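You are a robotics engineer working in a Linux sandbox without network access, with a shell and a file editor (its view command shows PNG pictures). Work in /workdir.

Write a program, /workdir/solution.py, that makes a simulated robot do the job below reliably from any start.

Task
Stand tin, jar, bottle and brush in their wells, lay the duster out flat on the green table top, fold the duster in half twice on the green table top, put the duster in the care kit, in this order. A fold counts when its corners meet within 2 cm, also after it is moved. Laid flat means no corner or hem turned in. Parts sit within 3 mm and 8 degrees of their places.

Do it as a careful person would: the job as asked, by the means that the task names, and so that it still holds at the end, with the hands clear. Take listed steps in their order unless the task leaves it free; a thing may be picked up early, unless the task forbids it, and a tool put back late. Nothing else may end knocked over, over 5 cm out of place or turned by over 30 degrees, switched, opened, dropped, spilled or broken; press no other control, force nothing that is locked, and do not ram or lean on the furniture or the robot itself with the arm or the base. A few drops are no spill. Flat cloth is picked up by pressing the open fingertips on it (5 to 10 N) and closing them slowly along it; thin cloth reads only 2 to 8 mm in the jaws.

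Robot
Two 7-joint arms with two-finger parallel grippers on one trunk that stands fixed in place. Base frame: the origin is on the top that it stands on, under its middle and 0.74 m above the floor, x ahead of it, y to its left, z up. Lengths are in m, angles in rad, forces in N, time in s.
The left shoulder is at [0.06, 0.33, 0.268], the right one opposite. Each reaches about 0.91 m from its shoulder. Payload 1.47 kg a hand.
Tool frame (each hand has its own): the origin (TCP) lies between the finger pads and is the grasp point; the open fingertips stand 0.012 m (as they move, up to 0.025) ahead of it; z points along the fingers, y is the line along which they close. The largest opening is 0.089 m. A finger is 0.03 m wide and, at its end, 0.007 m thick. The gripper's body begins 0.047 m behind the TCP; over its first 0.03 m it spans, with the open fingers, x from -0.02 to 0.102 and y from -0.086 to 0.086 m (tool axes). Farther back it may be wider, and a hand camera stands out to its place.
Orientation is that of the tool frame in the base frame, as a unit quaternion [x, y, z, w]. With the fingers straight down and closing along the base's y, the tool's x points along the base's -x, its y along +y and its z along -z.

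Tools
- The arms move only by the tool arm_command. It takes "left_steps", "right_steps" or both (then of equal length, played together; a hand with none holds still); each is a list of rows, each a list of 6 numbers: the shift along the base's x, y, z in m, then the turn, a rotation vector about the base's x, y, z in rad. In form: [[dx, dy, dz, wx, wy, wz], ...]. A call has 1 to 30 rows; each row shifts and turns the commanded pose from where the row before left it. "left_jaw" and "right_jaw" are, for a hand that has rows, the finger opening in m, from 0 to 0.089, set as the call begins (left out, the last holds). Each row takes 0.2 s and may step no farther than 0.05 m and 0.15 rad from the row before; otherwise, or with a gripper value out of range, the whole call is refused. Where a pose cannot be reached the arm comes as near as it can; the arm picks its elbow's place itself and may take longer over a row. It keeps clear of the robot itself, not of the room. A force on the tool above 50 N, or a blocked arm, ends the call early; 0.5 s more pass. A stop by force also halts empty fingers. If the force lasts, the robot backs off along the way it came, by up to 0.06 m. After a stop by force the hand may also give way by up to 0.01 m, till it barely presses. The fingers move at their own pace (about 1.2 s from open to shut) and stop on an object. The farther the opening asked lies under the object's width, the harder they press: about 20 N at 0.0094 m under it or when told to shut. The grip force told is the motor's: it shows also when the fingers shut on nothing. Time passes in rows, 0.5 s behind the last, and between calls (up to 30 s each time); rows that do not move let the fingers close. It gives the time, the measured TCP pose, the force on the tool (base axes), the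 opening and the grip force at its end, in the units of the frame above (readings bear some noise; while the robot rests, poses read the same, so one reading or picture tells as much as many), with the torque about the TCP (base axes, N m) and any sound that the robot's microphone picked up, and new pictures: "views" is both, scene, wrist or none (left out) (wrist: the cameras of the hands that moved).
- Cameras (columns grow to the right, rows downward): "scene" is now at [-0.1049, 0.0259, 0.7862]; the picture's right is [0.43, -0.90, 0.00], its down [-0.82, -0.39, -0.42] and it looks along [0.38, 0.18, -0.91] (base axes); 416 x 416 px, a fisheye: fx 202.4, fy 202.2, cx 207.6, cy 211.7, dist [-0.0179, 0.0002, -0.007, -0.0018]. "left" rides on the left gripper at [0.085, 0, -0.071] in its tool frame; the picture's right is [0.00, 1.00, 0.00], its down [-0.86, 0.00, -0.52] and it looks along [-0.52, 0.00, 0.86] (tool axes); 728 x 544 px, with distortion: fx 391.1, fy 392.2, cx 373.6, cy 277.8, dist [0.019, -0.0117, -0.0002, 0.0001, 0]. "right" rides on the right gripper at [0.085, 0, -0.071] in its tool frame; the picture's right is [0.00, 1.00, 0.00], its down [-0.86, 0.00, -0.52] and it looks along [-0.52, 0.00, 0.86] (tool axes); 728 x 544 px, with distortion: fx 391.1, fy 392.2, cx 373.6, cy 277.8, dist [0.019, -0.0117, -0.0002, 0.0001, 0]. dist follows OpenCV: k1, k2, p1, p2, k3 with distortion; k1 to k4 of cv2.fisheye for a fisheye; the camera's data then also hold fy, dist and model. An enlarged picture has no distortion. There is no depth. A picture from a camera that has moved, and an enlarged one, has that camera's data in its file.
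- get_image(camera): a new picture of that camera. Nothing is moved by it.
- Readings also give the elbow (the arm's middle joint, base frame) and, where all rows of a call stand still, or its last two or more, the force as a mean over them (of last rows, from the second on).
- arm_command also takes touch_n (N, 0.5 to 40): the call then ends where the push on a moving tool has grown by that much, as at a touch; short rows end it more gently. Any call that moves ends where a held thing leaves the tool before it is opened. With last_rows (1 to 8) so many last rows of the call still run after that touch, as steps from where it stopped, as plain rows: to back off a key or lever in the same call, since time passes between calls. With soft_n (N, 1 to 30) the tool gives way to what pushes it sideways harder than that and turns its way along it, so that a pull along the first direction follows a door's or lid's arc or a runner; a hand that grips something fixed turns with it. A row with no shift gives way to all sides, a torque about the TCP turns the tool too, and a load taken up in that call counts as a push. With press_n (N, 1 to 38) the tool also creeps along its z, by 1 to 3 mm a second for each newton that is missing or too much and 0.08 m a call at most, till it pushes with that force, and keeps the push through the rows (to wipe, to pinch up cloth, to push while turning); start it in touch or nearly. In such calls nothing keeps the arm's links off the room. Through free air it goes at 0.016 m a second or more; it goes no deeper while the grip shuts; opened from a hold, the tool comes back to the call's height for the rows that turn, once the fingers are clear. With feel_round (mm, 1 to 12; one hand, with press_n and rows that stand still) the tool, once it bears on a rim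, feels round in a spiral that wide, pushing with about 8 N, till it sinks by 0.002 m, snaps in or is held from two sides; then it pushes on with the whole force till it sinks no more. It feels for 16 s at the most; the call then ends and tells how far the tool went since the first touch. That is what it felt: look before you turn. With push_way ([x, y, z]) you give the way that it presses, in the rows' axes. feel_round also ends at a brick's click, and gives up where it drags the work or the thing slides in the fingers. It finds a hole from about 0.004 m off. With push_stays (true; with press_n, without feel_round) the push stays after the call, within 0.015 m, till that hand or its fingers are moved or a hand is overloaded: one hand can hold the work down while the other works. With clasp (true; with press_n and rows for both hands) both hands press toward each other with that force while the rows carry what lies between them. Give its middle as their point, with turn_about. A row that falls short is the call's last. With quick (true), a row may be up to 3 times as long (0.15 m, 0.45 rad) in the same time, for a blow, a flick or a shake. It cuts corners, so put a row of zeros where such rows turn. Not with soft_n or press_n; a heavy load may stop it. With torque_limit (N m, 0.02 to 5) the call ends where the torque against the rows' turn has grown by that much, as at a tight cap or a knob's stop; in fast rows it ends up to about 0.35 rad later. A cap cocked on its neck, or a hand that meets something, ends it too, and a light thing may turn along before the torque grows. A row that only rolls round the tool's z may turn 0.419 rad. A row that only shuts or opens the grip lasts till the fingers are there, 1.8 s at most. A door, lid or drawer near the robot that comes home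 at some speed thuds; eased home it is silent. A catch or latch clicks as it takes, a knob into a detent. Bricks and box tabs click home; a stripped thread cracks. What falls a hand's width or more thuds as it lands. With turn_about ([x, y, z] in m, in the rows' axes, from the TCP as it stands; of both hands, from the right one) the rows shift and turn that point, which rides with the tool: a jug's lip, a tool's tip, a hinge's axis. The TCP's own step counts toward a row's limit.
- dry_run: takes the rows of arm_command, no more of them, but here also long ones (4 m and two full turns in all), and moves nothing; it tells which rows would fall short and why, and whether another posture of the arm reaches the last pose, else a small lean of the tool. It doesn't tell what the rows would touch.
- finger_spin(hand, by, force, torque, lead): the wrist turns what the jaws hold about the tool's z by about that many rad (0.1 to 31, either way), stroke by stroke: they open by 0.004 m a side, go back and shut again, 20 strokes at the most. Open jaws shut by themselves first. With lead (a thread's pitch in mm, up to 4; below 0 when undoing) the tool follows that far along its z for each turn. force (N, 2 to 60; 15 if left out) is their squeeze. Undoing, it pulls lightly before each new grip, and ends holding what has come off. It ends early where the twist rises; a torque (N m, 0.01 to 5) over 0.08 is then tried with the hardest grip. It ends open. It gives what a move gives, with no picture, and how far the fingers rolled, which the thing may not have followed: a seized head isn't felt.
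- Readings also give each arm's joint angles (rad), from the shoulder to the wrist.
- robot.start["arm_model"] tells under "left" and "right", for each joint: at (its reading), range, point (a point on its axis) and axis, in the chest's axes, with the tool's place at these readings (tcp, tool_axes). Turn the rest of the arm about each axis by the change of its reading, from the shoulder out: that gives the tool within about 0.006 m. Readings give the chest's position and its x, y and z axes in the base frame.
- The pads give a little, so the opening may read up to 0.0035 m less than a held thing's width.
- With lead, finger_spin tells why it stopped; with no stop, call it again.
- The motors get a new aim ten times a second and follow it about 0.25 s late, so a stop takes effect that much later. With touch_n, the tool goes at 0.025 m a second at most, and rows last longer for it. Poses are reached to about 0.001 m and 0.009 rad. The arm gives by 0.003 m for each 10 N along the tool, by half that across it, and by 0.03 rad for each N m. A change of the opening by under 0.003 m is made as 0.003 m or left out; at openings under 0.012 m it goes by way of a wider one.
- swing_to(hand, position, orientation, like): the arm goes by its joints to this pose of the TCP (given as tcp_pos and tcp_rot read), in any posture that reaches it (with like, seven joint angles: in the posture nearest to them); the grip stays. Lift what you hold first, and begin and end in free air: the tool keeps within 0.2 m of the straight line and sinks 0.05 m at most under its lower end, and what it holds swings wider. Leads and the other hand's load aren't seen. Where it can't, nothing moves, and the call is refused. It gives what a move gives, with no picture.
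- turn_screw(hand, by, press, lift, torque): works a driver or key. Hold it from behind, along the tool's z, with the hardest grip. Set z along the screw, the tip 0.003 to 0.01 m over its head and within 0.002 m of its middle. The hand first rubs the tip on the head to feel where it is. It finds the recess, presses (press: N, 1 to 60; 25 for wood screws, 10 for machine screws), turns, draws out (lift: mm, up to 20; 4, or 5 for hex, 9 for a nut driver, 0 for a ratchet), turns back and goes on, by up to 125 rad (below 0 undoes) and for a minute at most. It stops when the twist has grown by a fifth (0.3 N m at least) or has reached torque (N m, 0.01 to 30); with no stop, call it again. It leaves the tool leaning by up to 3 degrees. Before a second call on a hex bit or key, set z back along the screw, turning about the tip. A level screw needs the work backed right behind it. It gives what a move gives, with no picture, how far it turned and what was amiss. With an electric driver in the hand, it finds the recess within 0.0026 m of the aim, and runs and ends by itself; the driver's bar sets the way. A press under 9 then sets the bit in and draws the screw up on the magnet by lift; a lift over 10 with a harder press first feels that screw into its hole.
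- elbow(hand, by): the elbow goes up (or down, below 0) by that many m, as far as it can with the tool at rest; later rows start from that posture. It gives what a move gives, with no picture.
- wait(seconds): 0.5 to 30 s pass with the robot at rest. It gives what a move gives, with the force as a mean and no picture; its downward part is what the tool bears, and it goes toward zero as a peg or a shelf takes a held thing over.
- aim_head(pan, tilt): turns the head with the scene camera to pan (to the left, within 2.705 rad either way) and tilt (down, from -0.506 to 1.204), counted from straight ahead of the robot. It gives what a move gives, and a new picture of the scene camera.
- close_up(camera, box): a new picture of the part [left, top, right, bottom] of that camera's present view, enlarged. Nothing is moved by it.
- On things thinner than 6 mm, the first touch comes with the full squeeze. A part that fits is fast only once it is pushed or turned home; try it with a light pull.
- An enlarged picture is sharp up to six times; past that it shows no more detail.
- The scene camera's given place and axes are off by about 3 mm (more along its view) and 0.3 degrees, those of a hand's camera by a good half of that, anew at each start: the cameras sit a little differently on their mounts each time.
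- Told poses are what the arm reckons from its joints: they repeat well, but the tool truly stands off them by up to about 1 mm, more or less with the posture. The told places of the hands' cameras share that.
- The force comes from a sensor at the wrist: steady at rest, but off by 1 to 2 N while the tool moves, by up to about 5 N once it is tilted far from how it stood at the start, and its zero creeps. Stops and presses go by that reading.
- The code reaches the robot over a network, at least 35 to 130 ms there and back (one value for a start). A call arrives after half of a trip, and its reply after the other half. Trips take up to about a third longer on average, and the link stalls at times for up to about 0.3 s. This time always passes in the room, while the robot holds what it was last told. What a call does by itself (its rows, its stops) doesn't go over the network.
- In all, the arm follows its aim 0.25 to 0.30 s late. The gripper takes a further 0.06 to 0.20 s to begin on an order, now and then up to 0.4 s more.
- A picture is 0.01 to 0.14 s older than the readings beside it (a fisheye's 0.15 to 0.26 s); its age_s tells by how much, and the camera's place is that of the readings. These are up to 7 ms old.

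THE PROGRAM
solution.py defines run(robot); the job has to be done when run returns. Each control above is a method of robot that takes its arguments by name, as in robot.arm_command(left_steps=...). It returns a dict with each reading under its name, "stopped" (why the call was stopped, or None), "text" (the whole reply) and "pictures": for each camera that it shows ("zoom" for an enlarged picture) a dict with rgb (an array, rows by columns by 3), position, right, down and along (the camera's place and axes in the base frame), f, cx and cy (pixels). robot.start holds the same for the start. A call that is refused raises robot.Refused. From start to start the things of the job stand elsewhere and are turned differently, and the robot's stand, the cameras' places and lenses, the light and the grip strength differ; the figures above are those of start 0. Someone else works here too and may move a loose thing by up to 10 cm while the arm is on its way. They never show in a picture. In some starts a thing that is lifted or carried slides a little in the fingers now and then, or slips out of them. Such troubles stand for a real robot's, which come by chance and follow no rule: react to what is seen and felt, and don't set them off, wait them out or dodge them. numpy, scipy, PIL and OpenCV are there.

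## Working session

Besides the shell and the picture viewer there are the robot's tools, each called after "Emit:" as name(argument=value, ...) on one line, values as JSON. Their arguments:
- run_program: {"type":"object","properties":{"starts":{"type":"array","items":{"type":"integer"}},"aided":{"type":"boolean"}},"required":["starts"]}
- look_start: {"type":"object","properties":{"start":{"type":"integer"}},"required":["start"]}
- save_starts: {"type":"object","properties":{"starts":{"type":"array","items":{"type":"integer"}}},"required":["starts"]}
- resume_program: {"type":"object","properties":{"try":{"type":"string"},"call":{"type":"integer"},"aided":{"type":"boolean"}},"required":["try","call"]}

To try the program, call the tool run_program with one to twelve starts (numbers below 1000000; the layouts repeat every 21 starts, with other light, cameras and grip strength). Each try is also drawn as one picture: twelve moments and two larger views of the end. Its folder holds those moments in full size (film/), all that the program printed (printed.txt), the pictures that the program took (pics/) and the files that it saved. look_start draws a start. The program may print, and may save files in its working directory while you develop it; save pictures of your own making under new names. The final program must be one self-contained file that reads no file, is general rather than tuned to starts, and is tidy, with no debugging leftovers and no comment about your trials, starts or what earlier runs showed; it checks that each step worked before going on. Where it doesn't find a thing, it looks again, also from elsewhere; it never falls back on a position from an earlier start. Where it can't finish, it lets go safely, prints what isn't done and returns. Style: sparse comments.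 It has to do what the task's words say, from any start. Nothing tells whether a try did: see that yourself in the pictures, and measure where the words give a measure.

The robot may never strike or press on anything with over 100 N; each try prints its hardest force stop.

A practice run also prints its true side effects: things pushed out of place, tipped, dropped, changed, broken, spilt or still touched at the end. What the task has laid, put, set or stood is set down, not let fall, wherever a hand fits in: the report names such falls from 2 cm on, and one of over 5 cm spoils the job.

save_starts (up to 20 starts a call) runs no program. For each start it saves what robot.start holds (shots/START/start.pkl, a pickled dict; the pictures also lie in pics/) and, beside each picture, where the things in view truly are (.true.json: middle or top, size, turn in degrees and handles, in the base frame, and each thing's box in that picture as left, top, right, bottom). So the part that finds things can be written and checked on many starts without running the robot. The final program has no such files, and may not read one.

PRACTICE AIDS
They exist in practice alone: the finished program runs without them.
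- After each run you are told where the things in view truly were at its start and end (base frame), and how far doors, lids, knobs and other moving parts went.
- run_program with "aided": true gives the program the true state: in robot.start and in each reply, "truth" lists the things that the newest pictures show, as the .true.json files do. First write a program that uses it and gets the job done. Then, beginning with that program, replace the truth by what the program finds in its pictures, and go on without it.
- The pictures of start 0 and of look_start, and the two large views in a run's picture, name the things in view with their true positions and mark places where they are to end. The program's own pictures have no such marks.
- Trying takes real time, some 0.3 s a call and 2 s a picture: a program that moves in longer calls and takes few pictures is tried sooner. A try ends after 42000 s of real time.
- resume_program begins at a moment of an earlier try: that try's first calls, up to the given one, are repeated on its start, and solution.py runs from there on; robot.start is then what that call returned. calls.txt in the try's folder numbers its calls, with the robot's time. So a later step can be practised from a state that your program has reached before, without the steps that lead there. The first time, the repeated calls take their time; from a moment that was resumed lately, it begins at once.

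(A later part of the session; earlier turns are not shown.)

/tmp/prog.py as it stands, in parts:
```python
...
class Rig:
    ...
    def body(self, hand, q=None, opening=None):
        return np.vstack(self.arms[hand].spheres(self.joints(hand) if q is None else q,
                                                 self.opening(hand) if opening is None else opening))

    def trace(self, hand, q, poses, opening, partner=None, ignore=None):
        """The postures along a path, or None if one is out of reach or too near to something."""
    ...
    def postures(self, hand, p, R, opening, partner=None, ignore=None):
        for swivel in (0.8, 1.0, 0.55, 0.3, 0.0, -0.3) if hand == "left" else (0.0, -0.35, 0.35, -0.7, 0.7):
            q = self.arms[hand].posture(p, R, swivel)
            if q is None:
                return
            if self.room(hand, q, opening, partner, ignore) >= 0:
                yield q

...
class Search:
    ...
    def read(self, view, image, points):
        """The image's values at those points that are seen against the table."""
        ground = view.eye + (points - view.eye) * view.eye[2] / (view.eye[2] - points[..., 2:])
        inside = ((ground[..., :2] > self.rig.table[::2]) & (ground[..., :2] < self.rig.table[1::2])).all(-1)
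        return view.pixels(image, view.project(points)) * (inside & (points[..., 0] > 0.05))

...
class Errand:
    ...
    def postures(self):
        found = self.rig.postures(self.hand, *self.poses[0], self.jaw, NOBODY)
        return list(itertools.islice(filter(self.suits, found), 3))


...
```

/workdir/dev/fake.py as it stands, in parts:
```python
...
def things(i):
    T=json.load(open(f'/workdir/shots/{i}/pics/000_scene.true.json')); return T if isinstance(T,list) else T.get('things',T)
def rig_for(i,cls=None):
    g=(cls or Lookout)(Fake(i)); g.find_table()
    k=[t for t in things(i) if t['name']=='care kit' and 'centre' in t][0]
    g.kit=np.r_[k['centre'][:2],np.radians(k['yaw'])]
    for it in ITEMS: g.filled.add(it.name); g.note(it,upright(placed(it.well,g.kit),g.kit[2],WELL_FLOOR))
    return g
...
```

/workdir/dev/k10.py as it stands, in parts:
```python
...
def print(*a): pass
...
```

Emit:
run_program(starts=[0,1,2,3,4,5,7,8,9,10,11], aided=true)

```text
start 0: the program ran to its end; ended at 39 s after 20 calls; force stops 0; side effects: none; picture: runs/123_start0/film.png
truly, at the start (base frame, m): care kit middle [0.475, -0.272, 0.015], turned 90.0 degrees; horsehair brush middle [0.245, -0.115, 0.018], turned 24.0 degrees; balm tin middle [0.222, 0.001, 0.014], turned -157.0 degrees; wax jar middle [0.261, -0.302, 0.021], turned -78.0 degrees; lotion bottle middle [0.315, -0.152, 0.042], turned -2.0 degrees; duster middle [0.33, 0.166, 0.022], its own corners [[0.363, 0.05, 0.003], [0.333, 0.152, 0.001], [0.224, 0.227, 0.001], [0.368, 0.131, 0.039]], 19% lying open; green table top top [0.25, 0.012, 0.0], turned 0.0 degrees; care kit top [0.475, -0.221, 0.005], turned 90.0 degrees
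truly, at the end (base frame, m): care kit middle [0.475, -0.272, 0.015], turned 90.0 degrees; balm tin middle [0.222, 0.001, 0.014], turned -157.0 degrees; lotion bottle middle [0.315, -0.152, 0.042], turned -2.0 degrees; duster middle [0.33, 0.166, 0.022], its own corners [[0.363, 0.05, 0.003], [0.333, 0.152, 0.001], [0.224, 0.227, 0.001], [0.368, 0.131, 0.039]], 19% lying open; green table top top [0.25, 0.012, 0.0], turned 0.0 degrees; care kit top [0.475, -0.221, 0.005], turned 90.0 degrees

start 1: the program ran to its end; ended at 87 s after 52 calls; force stops 0; side effects: none; picture: runs/123_start1/film.png
truly, at the start (base frame, m): care kit middle [0.402, -0.195, 0.015], turned 93.0 degrees; horsehair brush middle [0.241, -0.336, 0.018], turned 10.0 degrees; balm tin middle [0.185, -0.089, 0.014], turned 56.0 degrees; wax jar middle [0.176, -0.27, 0.021], turned 160.0 degrees; lotion bottle middle [0.192, -0.184, 0.042], turned -40.0 degrees; duster middle [0.291, 0.143, 0.018], its own corners [[0.34, 0.034, 0.001], [0.328, 0.132, 0.005], [0.19, 0.223, 0.001], [0.312, 0.133, 0.045]], 19% lying open; green table top top [0.2, 0.062, 0.0], turned 0.0 degrees; care kit top [0.399, -0.145, 0.005], turned 93.0 degrees
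truly, at the end (base frame, m): care kit middle [0.402, -0.196, 0.015], turned 93.0 degrees; horsehair brush middle [0.241, -0.336, 0.018], turned 10.0 degrees; balm tin middle [0.185, -0.089, 0.014], turned 56.0 degrees; wax jar middle [0.343, -0.275, 0.033], turned 122.0 degrees; lotion bottle middle [0.192, -0.184, 0.042], turned -40.0 degrees; duster middle [0.291, 0.143, 0.018], its own corners [[0.34, 0.034, 0.001], [0.328, 0.132, 0.005], [0.19, 0.223, 0.001], [0.312, 0.133, 0.045]], 19% lying open; green table top top [0.2, 0.062, 0.0], turned 0.0 degrees; care kit top [0.399, -0.145, 0.005], turned 93.0 degrees

start 2: the program ran to its end; ended at 158 s after 89 calls; force stops 0; side effects: none; picture: runs/123_start2/film.png
truly, at the start (base frame, m): care kit middle [0.446, -0.211, 0.015], turned 89.0 degrees; horsehair brush middle [0.196, -0.072, 0.018], turned -155.0 degrees; balm tin middle [0.058, -0.196, 0.014], turned 173.0 degrees; wax jar middle [0.232, -0.367, 0.021], turned 79.0 degrees; lotion bottle middle [0.296, -0.381, 0.042], turned 95.0 degrees; duster middle [0.375, 0.19, 0.02], its own corners [[0.407, 0.06, 0.001], [0.388, 0.19, 0.001], [0.276, 0.295, 0.001], [0.43, 0.174, 0.021]], 20% lying open; green table top top [0.25, 0.012, 0.0], turned 0.0 degrees; care kit top [0.447, -0.161, 0.005], turned 89.0 degrees
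truly, at the end (base frame, m): care kit middle [0.446, -0.211, 0.015], turned 89.0 degrees; horsehair brush middle [0.196, -0.072, 0.018], turned -155.0 degrees; balm tin middle [0.058, -0.196, 0.014], turned 173.0 degrees; wax jar middle [0.232, -0.367, 0.021], turned 79.0 degrees; lotion bottle middle [0.377, -0.332, 0.054], turned -95.0 degrees; duster middle [0.375, 0.19, 0.02], its own corners [[0.407, 0.06, 0.001], [0.388, 0.19, 0.001], [0.276, 0.295, 0.001], [0.43, 0.174, 0.021]], 20% lying open; green table top top [0.25, 0.012, 0.0], turned 0.0 degrees; care kit top [0.447, -0.16, 0.005], turned 89.0 degrees

start 3: the program ran to its end; ended at 188 s after 105 calls; force stops 0; side effects: none; picture: runs/123_start3/film.png
truly, at the start (base frame, m): care kit middle [0.478, -0.285, 0.015], turned 89.0 degrees; horsehair brush middle [0.211, -0.127, 0.018], turned -79.0 degrees; balm tin middle [0.377, -0.03, 0.014], turned -121.0 degrees; lotion bottle middle [0.291, -0.199, 0.042], turned 61.0 degrees; duster middle [0.306, 0.143, 0.02], its own corners [[0.325, 0.021, 0.005], [0.303, 0.137, 0.001], [0.211, 0.233, 0.001], [0.363, 0.126, 0.019]], 19% lying open; green table top top [0.25, 0.012, 0.0], turned 0.0 degrees; care kit top [0.479, -0.235, 0.005], turned 89.0 degrees
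truly, at the end (base frame, m): care kit middle [0.478, -0.285, 0.015], turned 89.0 degrees; horsehair brush middle [0.476, -0.385, 0.03], turned 179.0 degrees; balm tin middle [0.377, -0.03, 0.014], turned -121.0 degrees; wax jar middle [0.25, -0.382, 0.021], turned 120.0 degrees; lotion bottle middle [0.291, -0.199, 0.042], turned 61.0 degrees; duster middle [0.306, 0.143, 0.02], its own corners [[0.325, 0.021, 0.005], [0.303, 0.137, 0.001], [0.211, 0.233, 0.001], [0.363, 0.126, 0.019]], 19% lying open; green table top top [0.25, 0.012, 0.0], turned 0.0 degrees; care kit top [0.479, -0.235, 0.005], turned 89.0 degrees

start 4: the program ran to its end; ended at 171 s after 98 calls; force stops 0; side effects: none; picture: runs/123_start4/film.png
truly, at the start (base frame, m): care kit middle [0.46, -0.238, 0.015], turned 89.0 degrees; horsehair brush middle [0.238, -0.107, 0.018], turned 162.0 degrees; balm tin middle [0.263, -0.349, 0.014], turned -115.0 degrees; wax jar middle [0.166, -0.18, 0.021], turned 34.0 degrees; lotion bottle middle [0.327, 0.007, 0.042], turned 154.0 degrees; duster middle [0.32, 0.21, 0.016], its own corners [[0.358, 0.094, 0.001], [0.325, 0.194, 0.001], [0.223, 0.299, 0.001], [0.392, 0.233, 0.001]], 25% lying open; green table top top [0.25, 0.012, 0.0], turned 0.0 degrees; care kit top [0.461, -0.188, 0.005], turned 89.0 degrees
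truly, at the end (base frame, m): care kit middle [0.46, -0.238, 0.015], turned 89.0 degrees; horsehair brush middle [0.238, -0.107, 0.018], turned 162.0 degrees; balm tin middle [0.521, -0.326, 0.026], turned -128.0 degrees; wax jar middle [0.166, -0.18, 0.021], turned 34.0 degrees; lotion bottle middle [0.327, 0.007, 0.042], turned 154.0 degrees; duster middle [0.32, 0.21, 0.016], its own corners [[0.358, 0.094, 0.001], [0.325, 0.194, 0.001], [0.223, 0.299, 0.001], [0.392, 0.233, 0.001]], 25% lying open; green table top top [0.25, 0.012, 0.0], turned 0.0 degrees; care kit top [0.461, -0.188, 0.005], turned 89.0 degrees

start 5: the program ran to its end; ended at 213 s after 124 calls; force stops 0; side effects: none; picture: runs/123_start5/film.png
truly, at the start (base frame, m): care kit middle [0.451, -0.152, 0.015], turned 96.0 degrees; horsehair brush middle [0.203, -0.195, 0.018], turned -158.0 degrees; balm tin middle [0.214, 0.024, 0.014], turned 112.0 degrees; wax jar middle [0.287, -0.357, 0.021], turned 123.0 degrees; lotion bottle middle [0.178, -0.054, 0.042], turned 41.0 degrees; duster middle [0.343, 0.28, 0.02], its own corners [[0.384, 0.165, 0.001], [0.379, 0.273, 0.003], [0.252, 0.386, 0.001], [0.374, 0.253, 0.051]], 19% lying open; green table top top [0.25, 0.062, 0.0], turned 0.0 degrees; care kit top [0.446, -0.101, 0.005], turned 96.0 degrees
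truly, at the end (base frame, m): care kit middle [0.451, -0.152, 0.015], turned 96.0 degrees; horsehair brush middle [0.203, -0.195, 0.018], turned -158.0 degrees; balm tin middle [0.214, 0.024, 0.014], turned 112.0 degrees; wax jar middle [0.396, -0.234, 0.033], turned 107.0 degrees; lotion bottle middle [0.178, -0.054, 0.042], turned 41.0 degrees; duster middle [0.343, 0.28, 0.02], its own corners [[0.384, 0.165, 0.001], [0.379, 0.273, 0.003], [0.252, 0.386, 0.001], [0.374, 0.253, 0.051]], 19% lying open; green table top top [0.25, 0.062, 0.0], turned 0.0 degrees; care kit top [0.446, -0.101, 0.005], turned 96.0 degrees

start 7: the program ran to its end; ended at 85 s after 53 calls; force stops 0; side effects: none; picture: runs/123_start7/film.png
truly, at the start (base frame, m): care kit middle [0.455, -0.215, 0.015], turned -99.0 degrees; horsehair brush middle [0.191, -0.169, 0.018], turned 9.0 degrees; balm tin middle [0.25, -0.307, 0.014], turned -55.0 degrees; wax jar middle [0.326, -0.424, 0.021], turned 68.0 degrees; lotion bottle middle [0.281, -0.176, 0.042], turned 54.0 degrees; duster middle [0.354, 0.2, 0.016], its own corners [[0.398, 0.084, 0.002], [0.412, 0.186, 0.003], [0.272, 0.303, 0.001], [0.31, 0.17, 0.001]], 28% lying open; green table top top [0.25, 0.012, 0.0], turned 0.0 degrees; care kit top [0.447, -0.265, 0.005], turned -99.0 degrees
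truly, at the end (base frame, m): care kit middle [0.455, -0.215, 0.015], turned -99.0 degrees; horsehair brush middle [0.471, -0.118, 0.03], turned -9.0 degrees; balm tin middle [0.25, -0.307, 0.014], turned -55.0 degrees; wax jar middle [0.326, -0.424, 0.021], turned 68.0 degrees; lotion bottle middle [0.281, -0.176, 0.042], turned 54.0 degrees; duster middle [0.354, 0.2, 0.016], its own corners [[0.398, 0.084, 0.002], [0.412, 0.186, 0.003], [0.272, 0.303, 0.001], [0.31, 0.17, 0.001]], 28% lying open; green table top top [0.25, 0.012, 0.0], turned 0.0 degrees; care kit top [0.447, -0.265, 0.005], turned -99.0 degrees

start 8: the program ran to its end; ended at 149 s after 89 calls; force stops 0; side effects: none; picture: runs/123_start8/film.png
truly, at the start (base frame, m): care kit middle [0.401, -0.145, 0.015], turned 92.0 degrees; horsehair brush middle [0.06, -0.122, 0.018], turned -6.0 degrees; balm tin middle [0.199, -0.009, 0.014], turned -31.0 degrees; wax jar middle [0.256, -0.354, 0.021], turned 6.0 degrees; lotion bottle middle [0.183, -0.138, 0.042], turned 7.0 degrees; duster middle [0.3, 0.184, 0.02], its own corners [[0.373, 0.084, 0.003], [0.319, 0.184, 0.001], [0.181, 0.221, 0.001], [0.344, 0.189, 0.048]], 20% lying open; green table top top [0.2, 0.062, 0.0], turned 0.0 degrees; care kit top [0.4, -0.095, 0.005], turned 92.0 degrees
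truly, at the end (base frame, m): care kit middle [0.401, -0.145, 0.015], turned 92.0 degrees; horsehair brush middle [0.06, -0.122, 0.018], turned -6.0 degrees; balm tin middle [0.466, -0.23, 0.026], turned -45.0 degrees; wax jar middle [0.256, -0.354, 0.021], turned 6.0 degrees; lotion bottle middle [0.183, -0.138, 0.042], turned 7.0 degrees; duster middle [0.3, 0.184, 0.02], its own corners [[0.373, 0.084, 0.003], [0.319, 0.184, 0.001], [0.181, 0.221, 0.001], [0.344, 0.189, 0.048]], 20% lying open; green table top top [0.2, 0.062, 0.0], turned 0.0 degrees; care kit top [0.4, -0.095, 0.005], turned 92.0 degrees

start 9: the program ran to its end; ended at 1179 s after 520 calls; force stops 0; side effects: none; picture: runs/123_start9/film.png
truly, at the start (base frame, m): care kit middle [0.459, -0.22, 0.015], turned 85.0 degrees; horsehair brush middle [0.244, -0.139, 0.018], turned 141.0 degrees; balm tin middle [0.231, -0.262, 0.014], turned -51.0 degrees; lotion bottle middle [0.12, -0.235, 0.042], turned 163.0 degrees; duster middle [0.337, 0.186, 0.02], its own corners [[0.361, 0.076, 0.002], [0.349, 0.174, 0.001], [0.234, 0.254, 0.001], [0.389, 0.157, 0.019]], 18% lying open; green table top top [0.25, 0.012, 0.0], turned 0.0 degrees; care kit top [0.463, -0.17, 0.005], turned 85.0 degrees
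truly, at the end (base frame, m): care kit middle [0.459, -0.22, 0.015], turned 85.0 degrees; horsehair brush middle [0.244, -0.139, 0.018], turned 141.0 degrees; balm tin middle [0.231, -0.262, 0.014], turned -51.0 degrees; wax jar middle [0.406, -0.184, 0.026], turned 85.0 degrees; lotion bottle middle [0.12, -0.235, 0.042], turned 163.0 degrees; duster middle [0.338, 0.184, 0.013], its own corners [[0.368, 0.075, 0.002], [0.347, 0.171, 0.001], [0.234, 0.248, 0.001], [0.398, 0.165, 0.001]], 19% lying open; green table top top [0.25, 0.012, 0.0], turned 0.0 degrees; care kit top [0.463, -0.17, 0.005], turned 85.0 degrees

start 10: the program ran to its end; ended at 258 s after 152 calls; force stops 0; side effects: none; picture: runs/123_start10/film.png
truly, at the start (base frame, m): care kit middle [0.435, -0.262, 0.015], turned -98.0 degrees; horsehair brush middle [0.262, -0.056, 0.018], turned 95.0 degrees; balm tin middle [0.201, -0.126, 0.014], turned 65.0 degrees; lotion bottle middle [0.267, -0.301, 0.042], turned 67.0 degrees; duster middle [0.384, 0.204, 0.017], its own corners [[0.424, 0.095, 0.001], [0.395, 0.187, 0.001], [0.291, 0.303, 0.001], [0.439, 0.219, 0.002]], 22% lying open; green table top top [0.25, 0.012, 0.0], turned 0.0 degrees; care kit top [0.428, -0.312, 0.005], turned -98.0 degrees
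truly, at the end (base frame, m): care kit middle [0.435, -0.262, 0.015], turned -98.0 degrees; horsehair brush middle [0.262, -0.056, 0.018], turned 95.0 degrees; balm tin middle [0.201, -0.126, 0.014], turned 65.0 degrees; wax jar middle [0.197, -0.386, 0.021], turned -113.0 degrees; lotion bottle middle [0.518, -0.149, 0.054], turned 108.0 degrees; duster middle [0.384, 0.204, 0.017], its own corners [[0.424, 0.095, 0.001], [0.395, 0.187, 0.001], [0.291, 0.303, 0.001], [0.439, 0.219, 0.002]], 22% lying open; green table top top [0.25, 0.012, 0.0], turned 0.0 degrees; care kit top [0.428, -0.312, 0.005], turned -98.0 degrees

start 11: the program ran to its end; ended at 70 s after 45 calls; force stops 0; side effects: none; picture: runs/123_start11/film.png
truly, at the start (base frame, m): care kit middle [0.453, -0.262, 0.015], turned 88.0 degrees; horsehair brush middle [0.287, -0.169, 0.018], turned 155.0 degrees; balm tin middle [0.217, -0.003, 0.014], turned 52.0 degrees; wax jar middle [0.186, -0.334, 0.021], turned 124.0 degrees; lotion bottle middle [0.297, -0.285, 0.042], turned 103.0 degrees; duster middle [0.421, 0.185, 0.017], its own corners [[0.437, 0.061, 0.001], [0.437, 0.17, 0.001], [0.337, 0.288, 0.001], [0.436, 0.178, 0.044]], 21% lying open; green table top top [0.25, 0.012, 0.0], turned 0.0 degrees; care kit top [0.455, -0.211, 0.005], turned 88.0 degrees
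truly, at the end (base frame, m): care kit middle [0.453, -0.262, 0.015], turned 88.0 degrees; horsehair brush middle [0.448, -0.36, 0.03], turned -2.0 degrees; balm tin middle [0.217, -0.003, 0.014], turned 52.0 degrees; wax jar middle [0.186, -0.334, 0.021], turned 124.0 degrees; lotion bottle middle [0.297, -0.285, 0.042], turned 103.0 degrees; duster middle [0.421, 0.185, 0.017], its own corners [[0.437, 0.061, 0.001], [0.437, 0.17, 0.001], [0.337, 0.288, 0.001], [0.436, 0.178, 0.044]], 21% lying open; green table top top [0.25, 0.012, 0.0], turned 0.0 degrees; care kit top [0.455, -0.211, 0.005], turned 88.0 degrees
```

```bash
cd /workdir; for n in 0 1 2 3 4 5 7 8 9 10 11; do echo "== $n"; grep -hE '^## .' runs/123_start$n/trace.txt | grep -vE "share|depth|mount| err \[" | cut -c4-700 | head -24; done
```

```text
== 0
CRASH Traceback (most recent call last):   File "solution.py", line 17, in run     print('toppled',topple(g,item,g.poses[item.name],1))                     ~~~~~~^^^^^^^^^^^^^^^^^^^^^^^^^^^^^   File "solution.py", line 11, in topple     if abs(grasp[1][:,1]@pose[1][:,0])>0.99 and turn_up(g,held,'right',pose,grasp,S()): return True                                                 ~~~~~~~^^^^^^^^^^^^^^^^^^^^^^^^^^^^^^^   File "/workdir/runs/123_start0/prog.py", line 1405, in turn_up     raise Retry(f"the {item.name} is not between the fingers") <run_path>.Retry: the tin is not between the fingers 
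== 1
toppled None
before jar n 13 ([0.176, -0.27, 0.021], 0)
took jar right 0.78 -0.45 0.063
took jar right 1.13 0.0 0.063
after jar n 52 ([0.343, -0.275, 0.033], 0)
== 2
toppled True
before bottle n 24 ([0.273, -0.192, 0.017], 90)
err search [ 238. -217.   17.] [0.84 0.54 0.  ]
err confirm [-1.6  0.5 -0. ] [2087.3791]
took bottle right 0.94 0.0 0.056
after bottle n 89 ([0.377, -0.332, 0.054], 0)
== 3
toppled True
before brush n 24 ([0.209, 0.009, 0.017], 90)
the brush is not where it was
the brush is not where it was
err search [205.  26.  16.] [ 0.19 -0.98  0.07]
err confirm [-0.2  0.2 -0.1] [3558.1943]
took brush right 1.93 0.0 0.056
after brush n 105 ([0.476, -0.385, 0.03], 0)
== 4
toppled True
toppled None
before tin n 36 ([0.309, -0.235, 0.025], 84)
err search [ 312. -247.   25.] [-0.    0.99  0.12]
err confirm [-1.2  0.1 -0.1] [1993.2718]
took tin right 0.51 0.0 0.074
after tin n 98 ([0.521, -0.326, 0.026], 0)
== 5
toppled True
toppled None
before jar n 33 ([0.288, -0.18, 0.021], 90)
the jar is not where it was
the jar is not where it was
err search [ 280. -199.   20.] [0.4  0.92 0.01]
err confirm [ 0.  -0.5 -0.1] [1331.0558]
took jar right 0.68 0.0 0.063
after jar n 124 ([0.396, -0.234, 0.033], 0)
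== 7
toppled None
toppled None
before brush n 22 ([0.191, -0.169, 0.018], 0)
took brush right 1.73 -0.15 0.056
the brush slipped from the fingers
took brush right 1.7 0.0 0.056
after brush n 53 ([0.471, -0.118, 0.03], 0)
== 8
took tin right 1.17 0.0 0.074
before tin n 23 ([0.345, -0.117, 0.031], 96)
err search [ 334. -117.   26.] [1.   0.01 0.07]
err confirm [-1.1 -0.7  1.5] [748.1143]
took tin right 1.27 0.0 0.074
after tin n 89 ([0.466, -0.23, 0.026], 0)
== 9
took jar right -0.33 -0.15 0.063
before jar n 24 ([0.406, -0.184, 0.026], 90)
err search [345. 181.  54.] [-0.17 -0.18 -0.97]
err confirm [-2.  -1.5  1.3] [742.5678]
the jar is not between the fingers
err search [341. 163.  33.] [-0.13  0.99 -0.09]
err confirm [-0.1  0.8 -0. ] [-117.4673]
the jar has moved
err search [343. 168.  32.] [-0.25  0.93 -0.26]
err confirm [ 3.1 -1.3  0.4] [1017.0599]
the jar is not between the fingers
err search [345. 199.  40.] [-0.63  0.49 -0.61]
err confirm [-4.1  2.9  0.4] [691.2861]
the jar is not between the fingers
an arm was blocked
an arm was blocked
err search [340. 196.  27.] [-0.56  0.81 -0.17]
err confirm [ 1.2 -1.  -0.9] [330.8397]
the jar is not between the fingers
err search [327. 204.  23.] [-0.64  0.77 -0.07]
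err confirm [-0.8  8.6  0.7] [849.1927]
the jar has moved
err search [328. 206.  20.] [-0.66  0.75 -0.  ]
no way to stand the jar up
== 10
took bottle right 0.14 -0.15 0.056
before bottle n 24 ([0.392, -0.285, 0.022], 90)
err search [ 350. -280.   21.] [ 0.99 -0.13 -0.02]
err confirm [-0.1 -0.3 -1.3] [2247.0924]
the bottle is not between the fingers
err search [ 351. -280.   20.] [ 0.99 -0.13  0.01]
err confirm [-0.6  0.7  1. ] [1901.4071]
err search [274.  34.   0.] [ 0.   -0.02  1.  ]
took bottle right 1.04 0.0 0.056
after bottle n 152 ([0.518, -0.149, 0.054], 0)
== 11
took brush right 1.14 0.0 0.056
before brush n 25 ([0.407, -0.227, 0.023], 0)
took brush right 0.1 0.0 0.056
after brush n 45 ([0.448, -0.36, 0.03], 0)
```

```bash
cd /workdir; grep -v "^      q" runs/123_start0/trace.txt | tail -14 | cut -c1-250 | head -12; echo; grep -v "^      q" runs/123_start10/trace.txt | grep -B12 "not between" | cut -c1-250; echo; grep -B9 "## an arm was blocked" runs/123_start9/trace.txt | cut -c1-330
```

```text
[10 t=None 25s] get_image {'camera': 'right'}
## mount [-1.4 -0.2 -1.4  0.9 -1.1 -0.5] 3 0.9081787239201103
[11 t=26.3 28s] arm_command {} R n=11 p=[0.3295, -0.201, 0.4209] F=[-0.1, 0.2, 0.1] o=0.0889/0.1
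[12 t=None 28s] get_image {'camera': 'right'}
[13 t=31.4 35s] swing_to {} R n=0 p=[0.221, -0.014, 0.1695] F=[0.5, -0.8, 0.5] o=0.0889/0.1
[14 t=32.4 36s] arm_command {'right_jaw': 0.07} R n=2 p=[0.2219, -0.014, 0.1046] F=[0.6, -0.9, 0.2] o=0.07/0.1
[15 t=None 37s] get_image {'camera': 'right'}
[16 t=33.3 38s] arm_command {} R n=1 p=[0.2211, -0.0137, 0.0793] F=[0.4, -0.9, 0.4] o=0.07/0.1
[17 t=36.1 40s] arm_command {'touch_n': 4} R n=11 p=[0.221, -0.0137, 0.0382] F=[0.4, -0.9, 0.3] o=0.07/0.0
      > stopped in row 11 (right hand): touch
[18 t=37.3 41s] arm_command {'right_jaw': 0.084} R n=1 p=[0.221, -0.0138, 0.038] F=[0.2, -0.8, 0.1] o=0.084/0.1
[19 t=38.2 42s] arm_command {} R n=2 p=[0.2199, -0.0137, 0.0527] F=[0.2, -1.1, 0.0] o=0.084/0.1

[56 t=None 105s] get_image {'camera': 'right'}
## err search [ 350. -280.   21.] [ 0.99 -0.13 -0.02]
[57 t=105.1 119s] swing_to {} R n=0 p=[0.4013, -0.2862, 0.1701] F=[-0.4, -0.1, -0.3] o=0.0888/0.1
[58 t=106.2 120s] arm_command {'right_jaw': 0.052} R n=2 p=[0.402, -0.2869, 0.1044] F=[-0.2, 0.2, -0.4] o=0.052/0.1
[59 t=None 121s] get_image {'camera': 'right'}
## err confirm [-0.1 -0.3 -1.3] [2247.0924]
[60 t=107.6 122s] arm_command {} R n=1 p=[0.4019, -0.2869, 0.0801] F=[0.0, 0.2, 0.0] o=0.052/0.0
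[61 t=110.8 124s] arm_command {'touch_n': 4} R n=11 p=[0.4016, -0.2875, 0.0296] F=[-0.5, -0.2, 1.3] o=0.052/0.3
      > stopped in row 11 (right hand): touch
[62 t=111.9 125s] arm_command {'right_jaw': 0.066} R n=1 p=[0.4016, -0.2875, 0.0296] F=[-0.1, 0.0, 0.3] o=0.066/0.1
[63 t=113.9 127s] arm_command {} R n=7 p=[0.4017, -0.2869, 0.0853] F=[-0.3, 0.4, -0.2] o=0.066/0.0
[64 t=115.0 127s] arm_command {} R n=2 p=[0.4016, -0.2874, 0.1348] F=[-0.2, 0.0, 0.0] o=0.066/0.1
## the bottle is not between the fingers

[257 t=546.4 553s] arm_command {} R n=2 p=[0.3268, 0.2054, 0.1347] F=[0.0, 1.1, 0.1] o=0.0552/0.0
      qr [0.176, 0.51, 0.906, 2.094, 0.335, 0.309, -1.606]
## the jar is not between the fingers
[258 t=550.9 556s] arm_command {} R n=19 p=[0.33, -0.2001, 0.4216] F=[0.4, 0.4, 0.3] o=0.0552/0.0
      qr [-0.405, -0.712, 0.492, 1.995, 0.321, 1.74, 0.045]
[259 t=None 557s] get_image {'camera': 'right'}
[260 t=554.4 560s] arm_command {} R n=5 p=[0.3326, -0.2012, 0.3588] F=[0.5, 0.5, 0.2] o=0.0552/0.1
      > the right upper arm leant on something, up to 55 N | stopped in row 5 (right hand): the arm was blocked (upper arm on something outside); the commanded pose is now the measured one
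      qr [-0.257, -1.285, 0.51, 2.616, 0.506, 1.159, -0.005]
## an arm was blocked
[261 t=556.2 561s] arm_command {} R n=5 p=[0.3301, -0.2007, 0.4199] F=[0.3, 0.2, 0.0] o=0.0552/0.0
      > the right upper arm leant on something, up to 9 N
      qr [-0.394, -0.712, 0.489, 2.002, 0.314, 1.733, 0.058]
[262 t=None 562s] get_image {'camera': 'right'}
[263 t=559.4 565s] arm_command {} R n=5 p=[0.3299, -0.2005, 0.3592] F=[0.5, 0.3, 0.1] o=0.0552/0.0
      > the right upper arm leant on something, up to 16 N | stopped in row 5 (right hand): the arm was blocked (upper arm on something outside); the commanded pose is now the measured one
      qr [-0.244, -1.288, 0.508, 2.616, 0.494, 1.164, 0.01]
## an arm was blocked
```

```bash
cd /workdir; cat > dev/back.py <<'E'
exec(open('/workdir/dev/smoke.py').read().split("if __name__")[0])
import re
g=rig_for(9)
def rear(h,q):
    s=g.body(h,np.array(q))[5:ARM_BEADS]; k=(s[:,0]-s[:,3]).argmin(); return round(s[k,0]-s[k,3],3),s[k,1:3].round(2)
print(rear('right',[-0.257, -1.285, 0.51, 2.616, 0.506, 1.159, -0.005]))
W={}
for d in sorted(glob.glob('/workdir/runs/09[05]_*')+glob.glob('/workdir/runs/123_*')+glob.glob('/workdir/runs/06[01]_*')):
    T=open(d+'/trace.txt').read(); i=int(d.split('start')[-1])%21
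    for h,q in re.findall(r'      q([lr]) (\[.*?\])',T):
        q=eval(q)
        if q[1]<-0.5 or abs(q[0])>1.5:
            r=rear({'l':'left','r':'right'}[h],q)
            if r[0]<W.get((i,h),(0,))[0]: W[i,h]=r
for i in range(21): print(i,W.get((i,'r')),W.get((i,'l')))
for o in OUTLOOKS: print(o[1],[rear(o[0],q)[0] for q in g.postures(o[0],np.array(o[1]),o[2],0.089,NOBODY)])
print([ (t['name'],t.get('centre',t.get('top')),t.get('size')) for t in things(9)])
E
python dev/back.py
```

```text
(np.float64(-0.247), array([-0.32,  0.44]))
0 (np.float64(-0.227), array([-0.37,  0.46])) (np.float64(-0.258), array([0.22, 0.38]))
1 (np.float64(-0.226), array([-0.36,  0.47])) (np.float64(-0.268), array([0.28, 0.39]))
2 (np.float64(-0.242), array([-0.31,  0.42])) (np.float64(-0.243), array([0.29, 0.44]))
3 (np.float64(-0.245), array([-0.27,  0.4 ])) (np.float64(-0.266), array([0.29, 0.4 ]))
4 (np.float64(-0.232), array([-0.51,  0.34])) (np.float64(-0.253), array([0.23, 0.4 ]))
5 (np.float64(-0.221), array([-0.43,  0.45])) (np.float64(-0.26), array([0.36, 0.39]))
6 None None
7 (np.float64(-0.231), array([-0.36,  0.44])) (np.float64(-0.262), array([0.26, 0.4 ]))
8 (np.float64(-0.226), array([-0.35,  0.47])) (np.float64(-0.27), array([0.35, 0.4 ]))
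9 (np.float64(-0.248), array([-0.32,  0.44])) (np.float64(-0.262), array([0.25, 0.39]))
10 (np.float64(-0.234), array([-0.34,  0.44])) (np.float64(-0.223), array([0.29, 0.45]))
11 (np.float64(-0.227), array([-0.38,  0.46])) (np.float64(-0.242), array([0.22, 0.41]))
12 (np.float64(-0.227), array([-0.36,  0.47])) (np.float64(-0.268), array([0.3, 0.4]))
13 (np.float64(-0.226), array([-0.37,  0.46])) (np.float64(-0.253), array([0.27, 0.42]))
14 None None
15 None None
16 None None
17 (np.float64(-0.227), array([-0.39,  0.46])) (np.float64(-0.267), array([0.26, 0.38]))
18 None None
19 (np.float64(-0.227), array([-0.38,  0.46])) (np.float64(-0.276), array([0.24, 0.34]))
20 None None
[0.33, -0.2, 0.42] [np.float64(-0.092), np.float64(-0.1), np.float64(-0.117), np.float64(-0.095), np.float64(-0.124)]
[0.33, -0.2, 0.36] [np.float64(-0.161), np.float64(-0.118), np.float64(-0.203), np.float64(-0.104), np.float64(-0.232)]
[0.27, -0.06, 0.33] [np.float64(-0.096), np.float64(-0.087), np.float64(-0.112), np.float64(-0.077), np.float64(-0.157)]
[0.3, -0.36, 0.3] [np.float64(-0.156), np.float64(-0.147), np.float64(-0.155), np.float64(-0.132), np.float64(-0.136)]
[0.36, 0.2, 0.38] [np.float64(-0.128), np.float64(-0.133), np.float64(-0.122), np.float64(-0.113)]
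[0.45, -0.2, 0.3] [np.float64(-0.043), np.float64(-0.092), np.float64(-0.05), np.float64(-0.094), np.float64(-0.056)]
[0.4, -0.25, 0.3] [np.float64(-0.069), np.float64(-0.096), np.float64(-0.089), np.float64(-0.086), np.float64(-0.1)]
[('care kit', [0.459, -0.22, 0.015], [0.305, 0.204, 0.03]), ('horsehair brush', [0.244, -0.139, 0.018], [0.034, 0.075, 0.036]), ('balm tin', [0.231, -0.262, 0.014], [0.052, 0.052, 0.028]), ('lotion bottle', [0.12, -0.235, 0.042], [0.034, 0.034, 0.084]), ('duster', [0.337, 0.186, 0.02], None), ('green table top', [0.25, 0.012, 0.0], [0.68, 0.925]), ('care kit', [0.463, -0.17, 0.005], [0.186, 0.186])]
```

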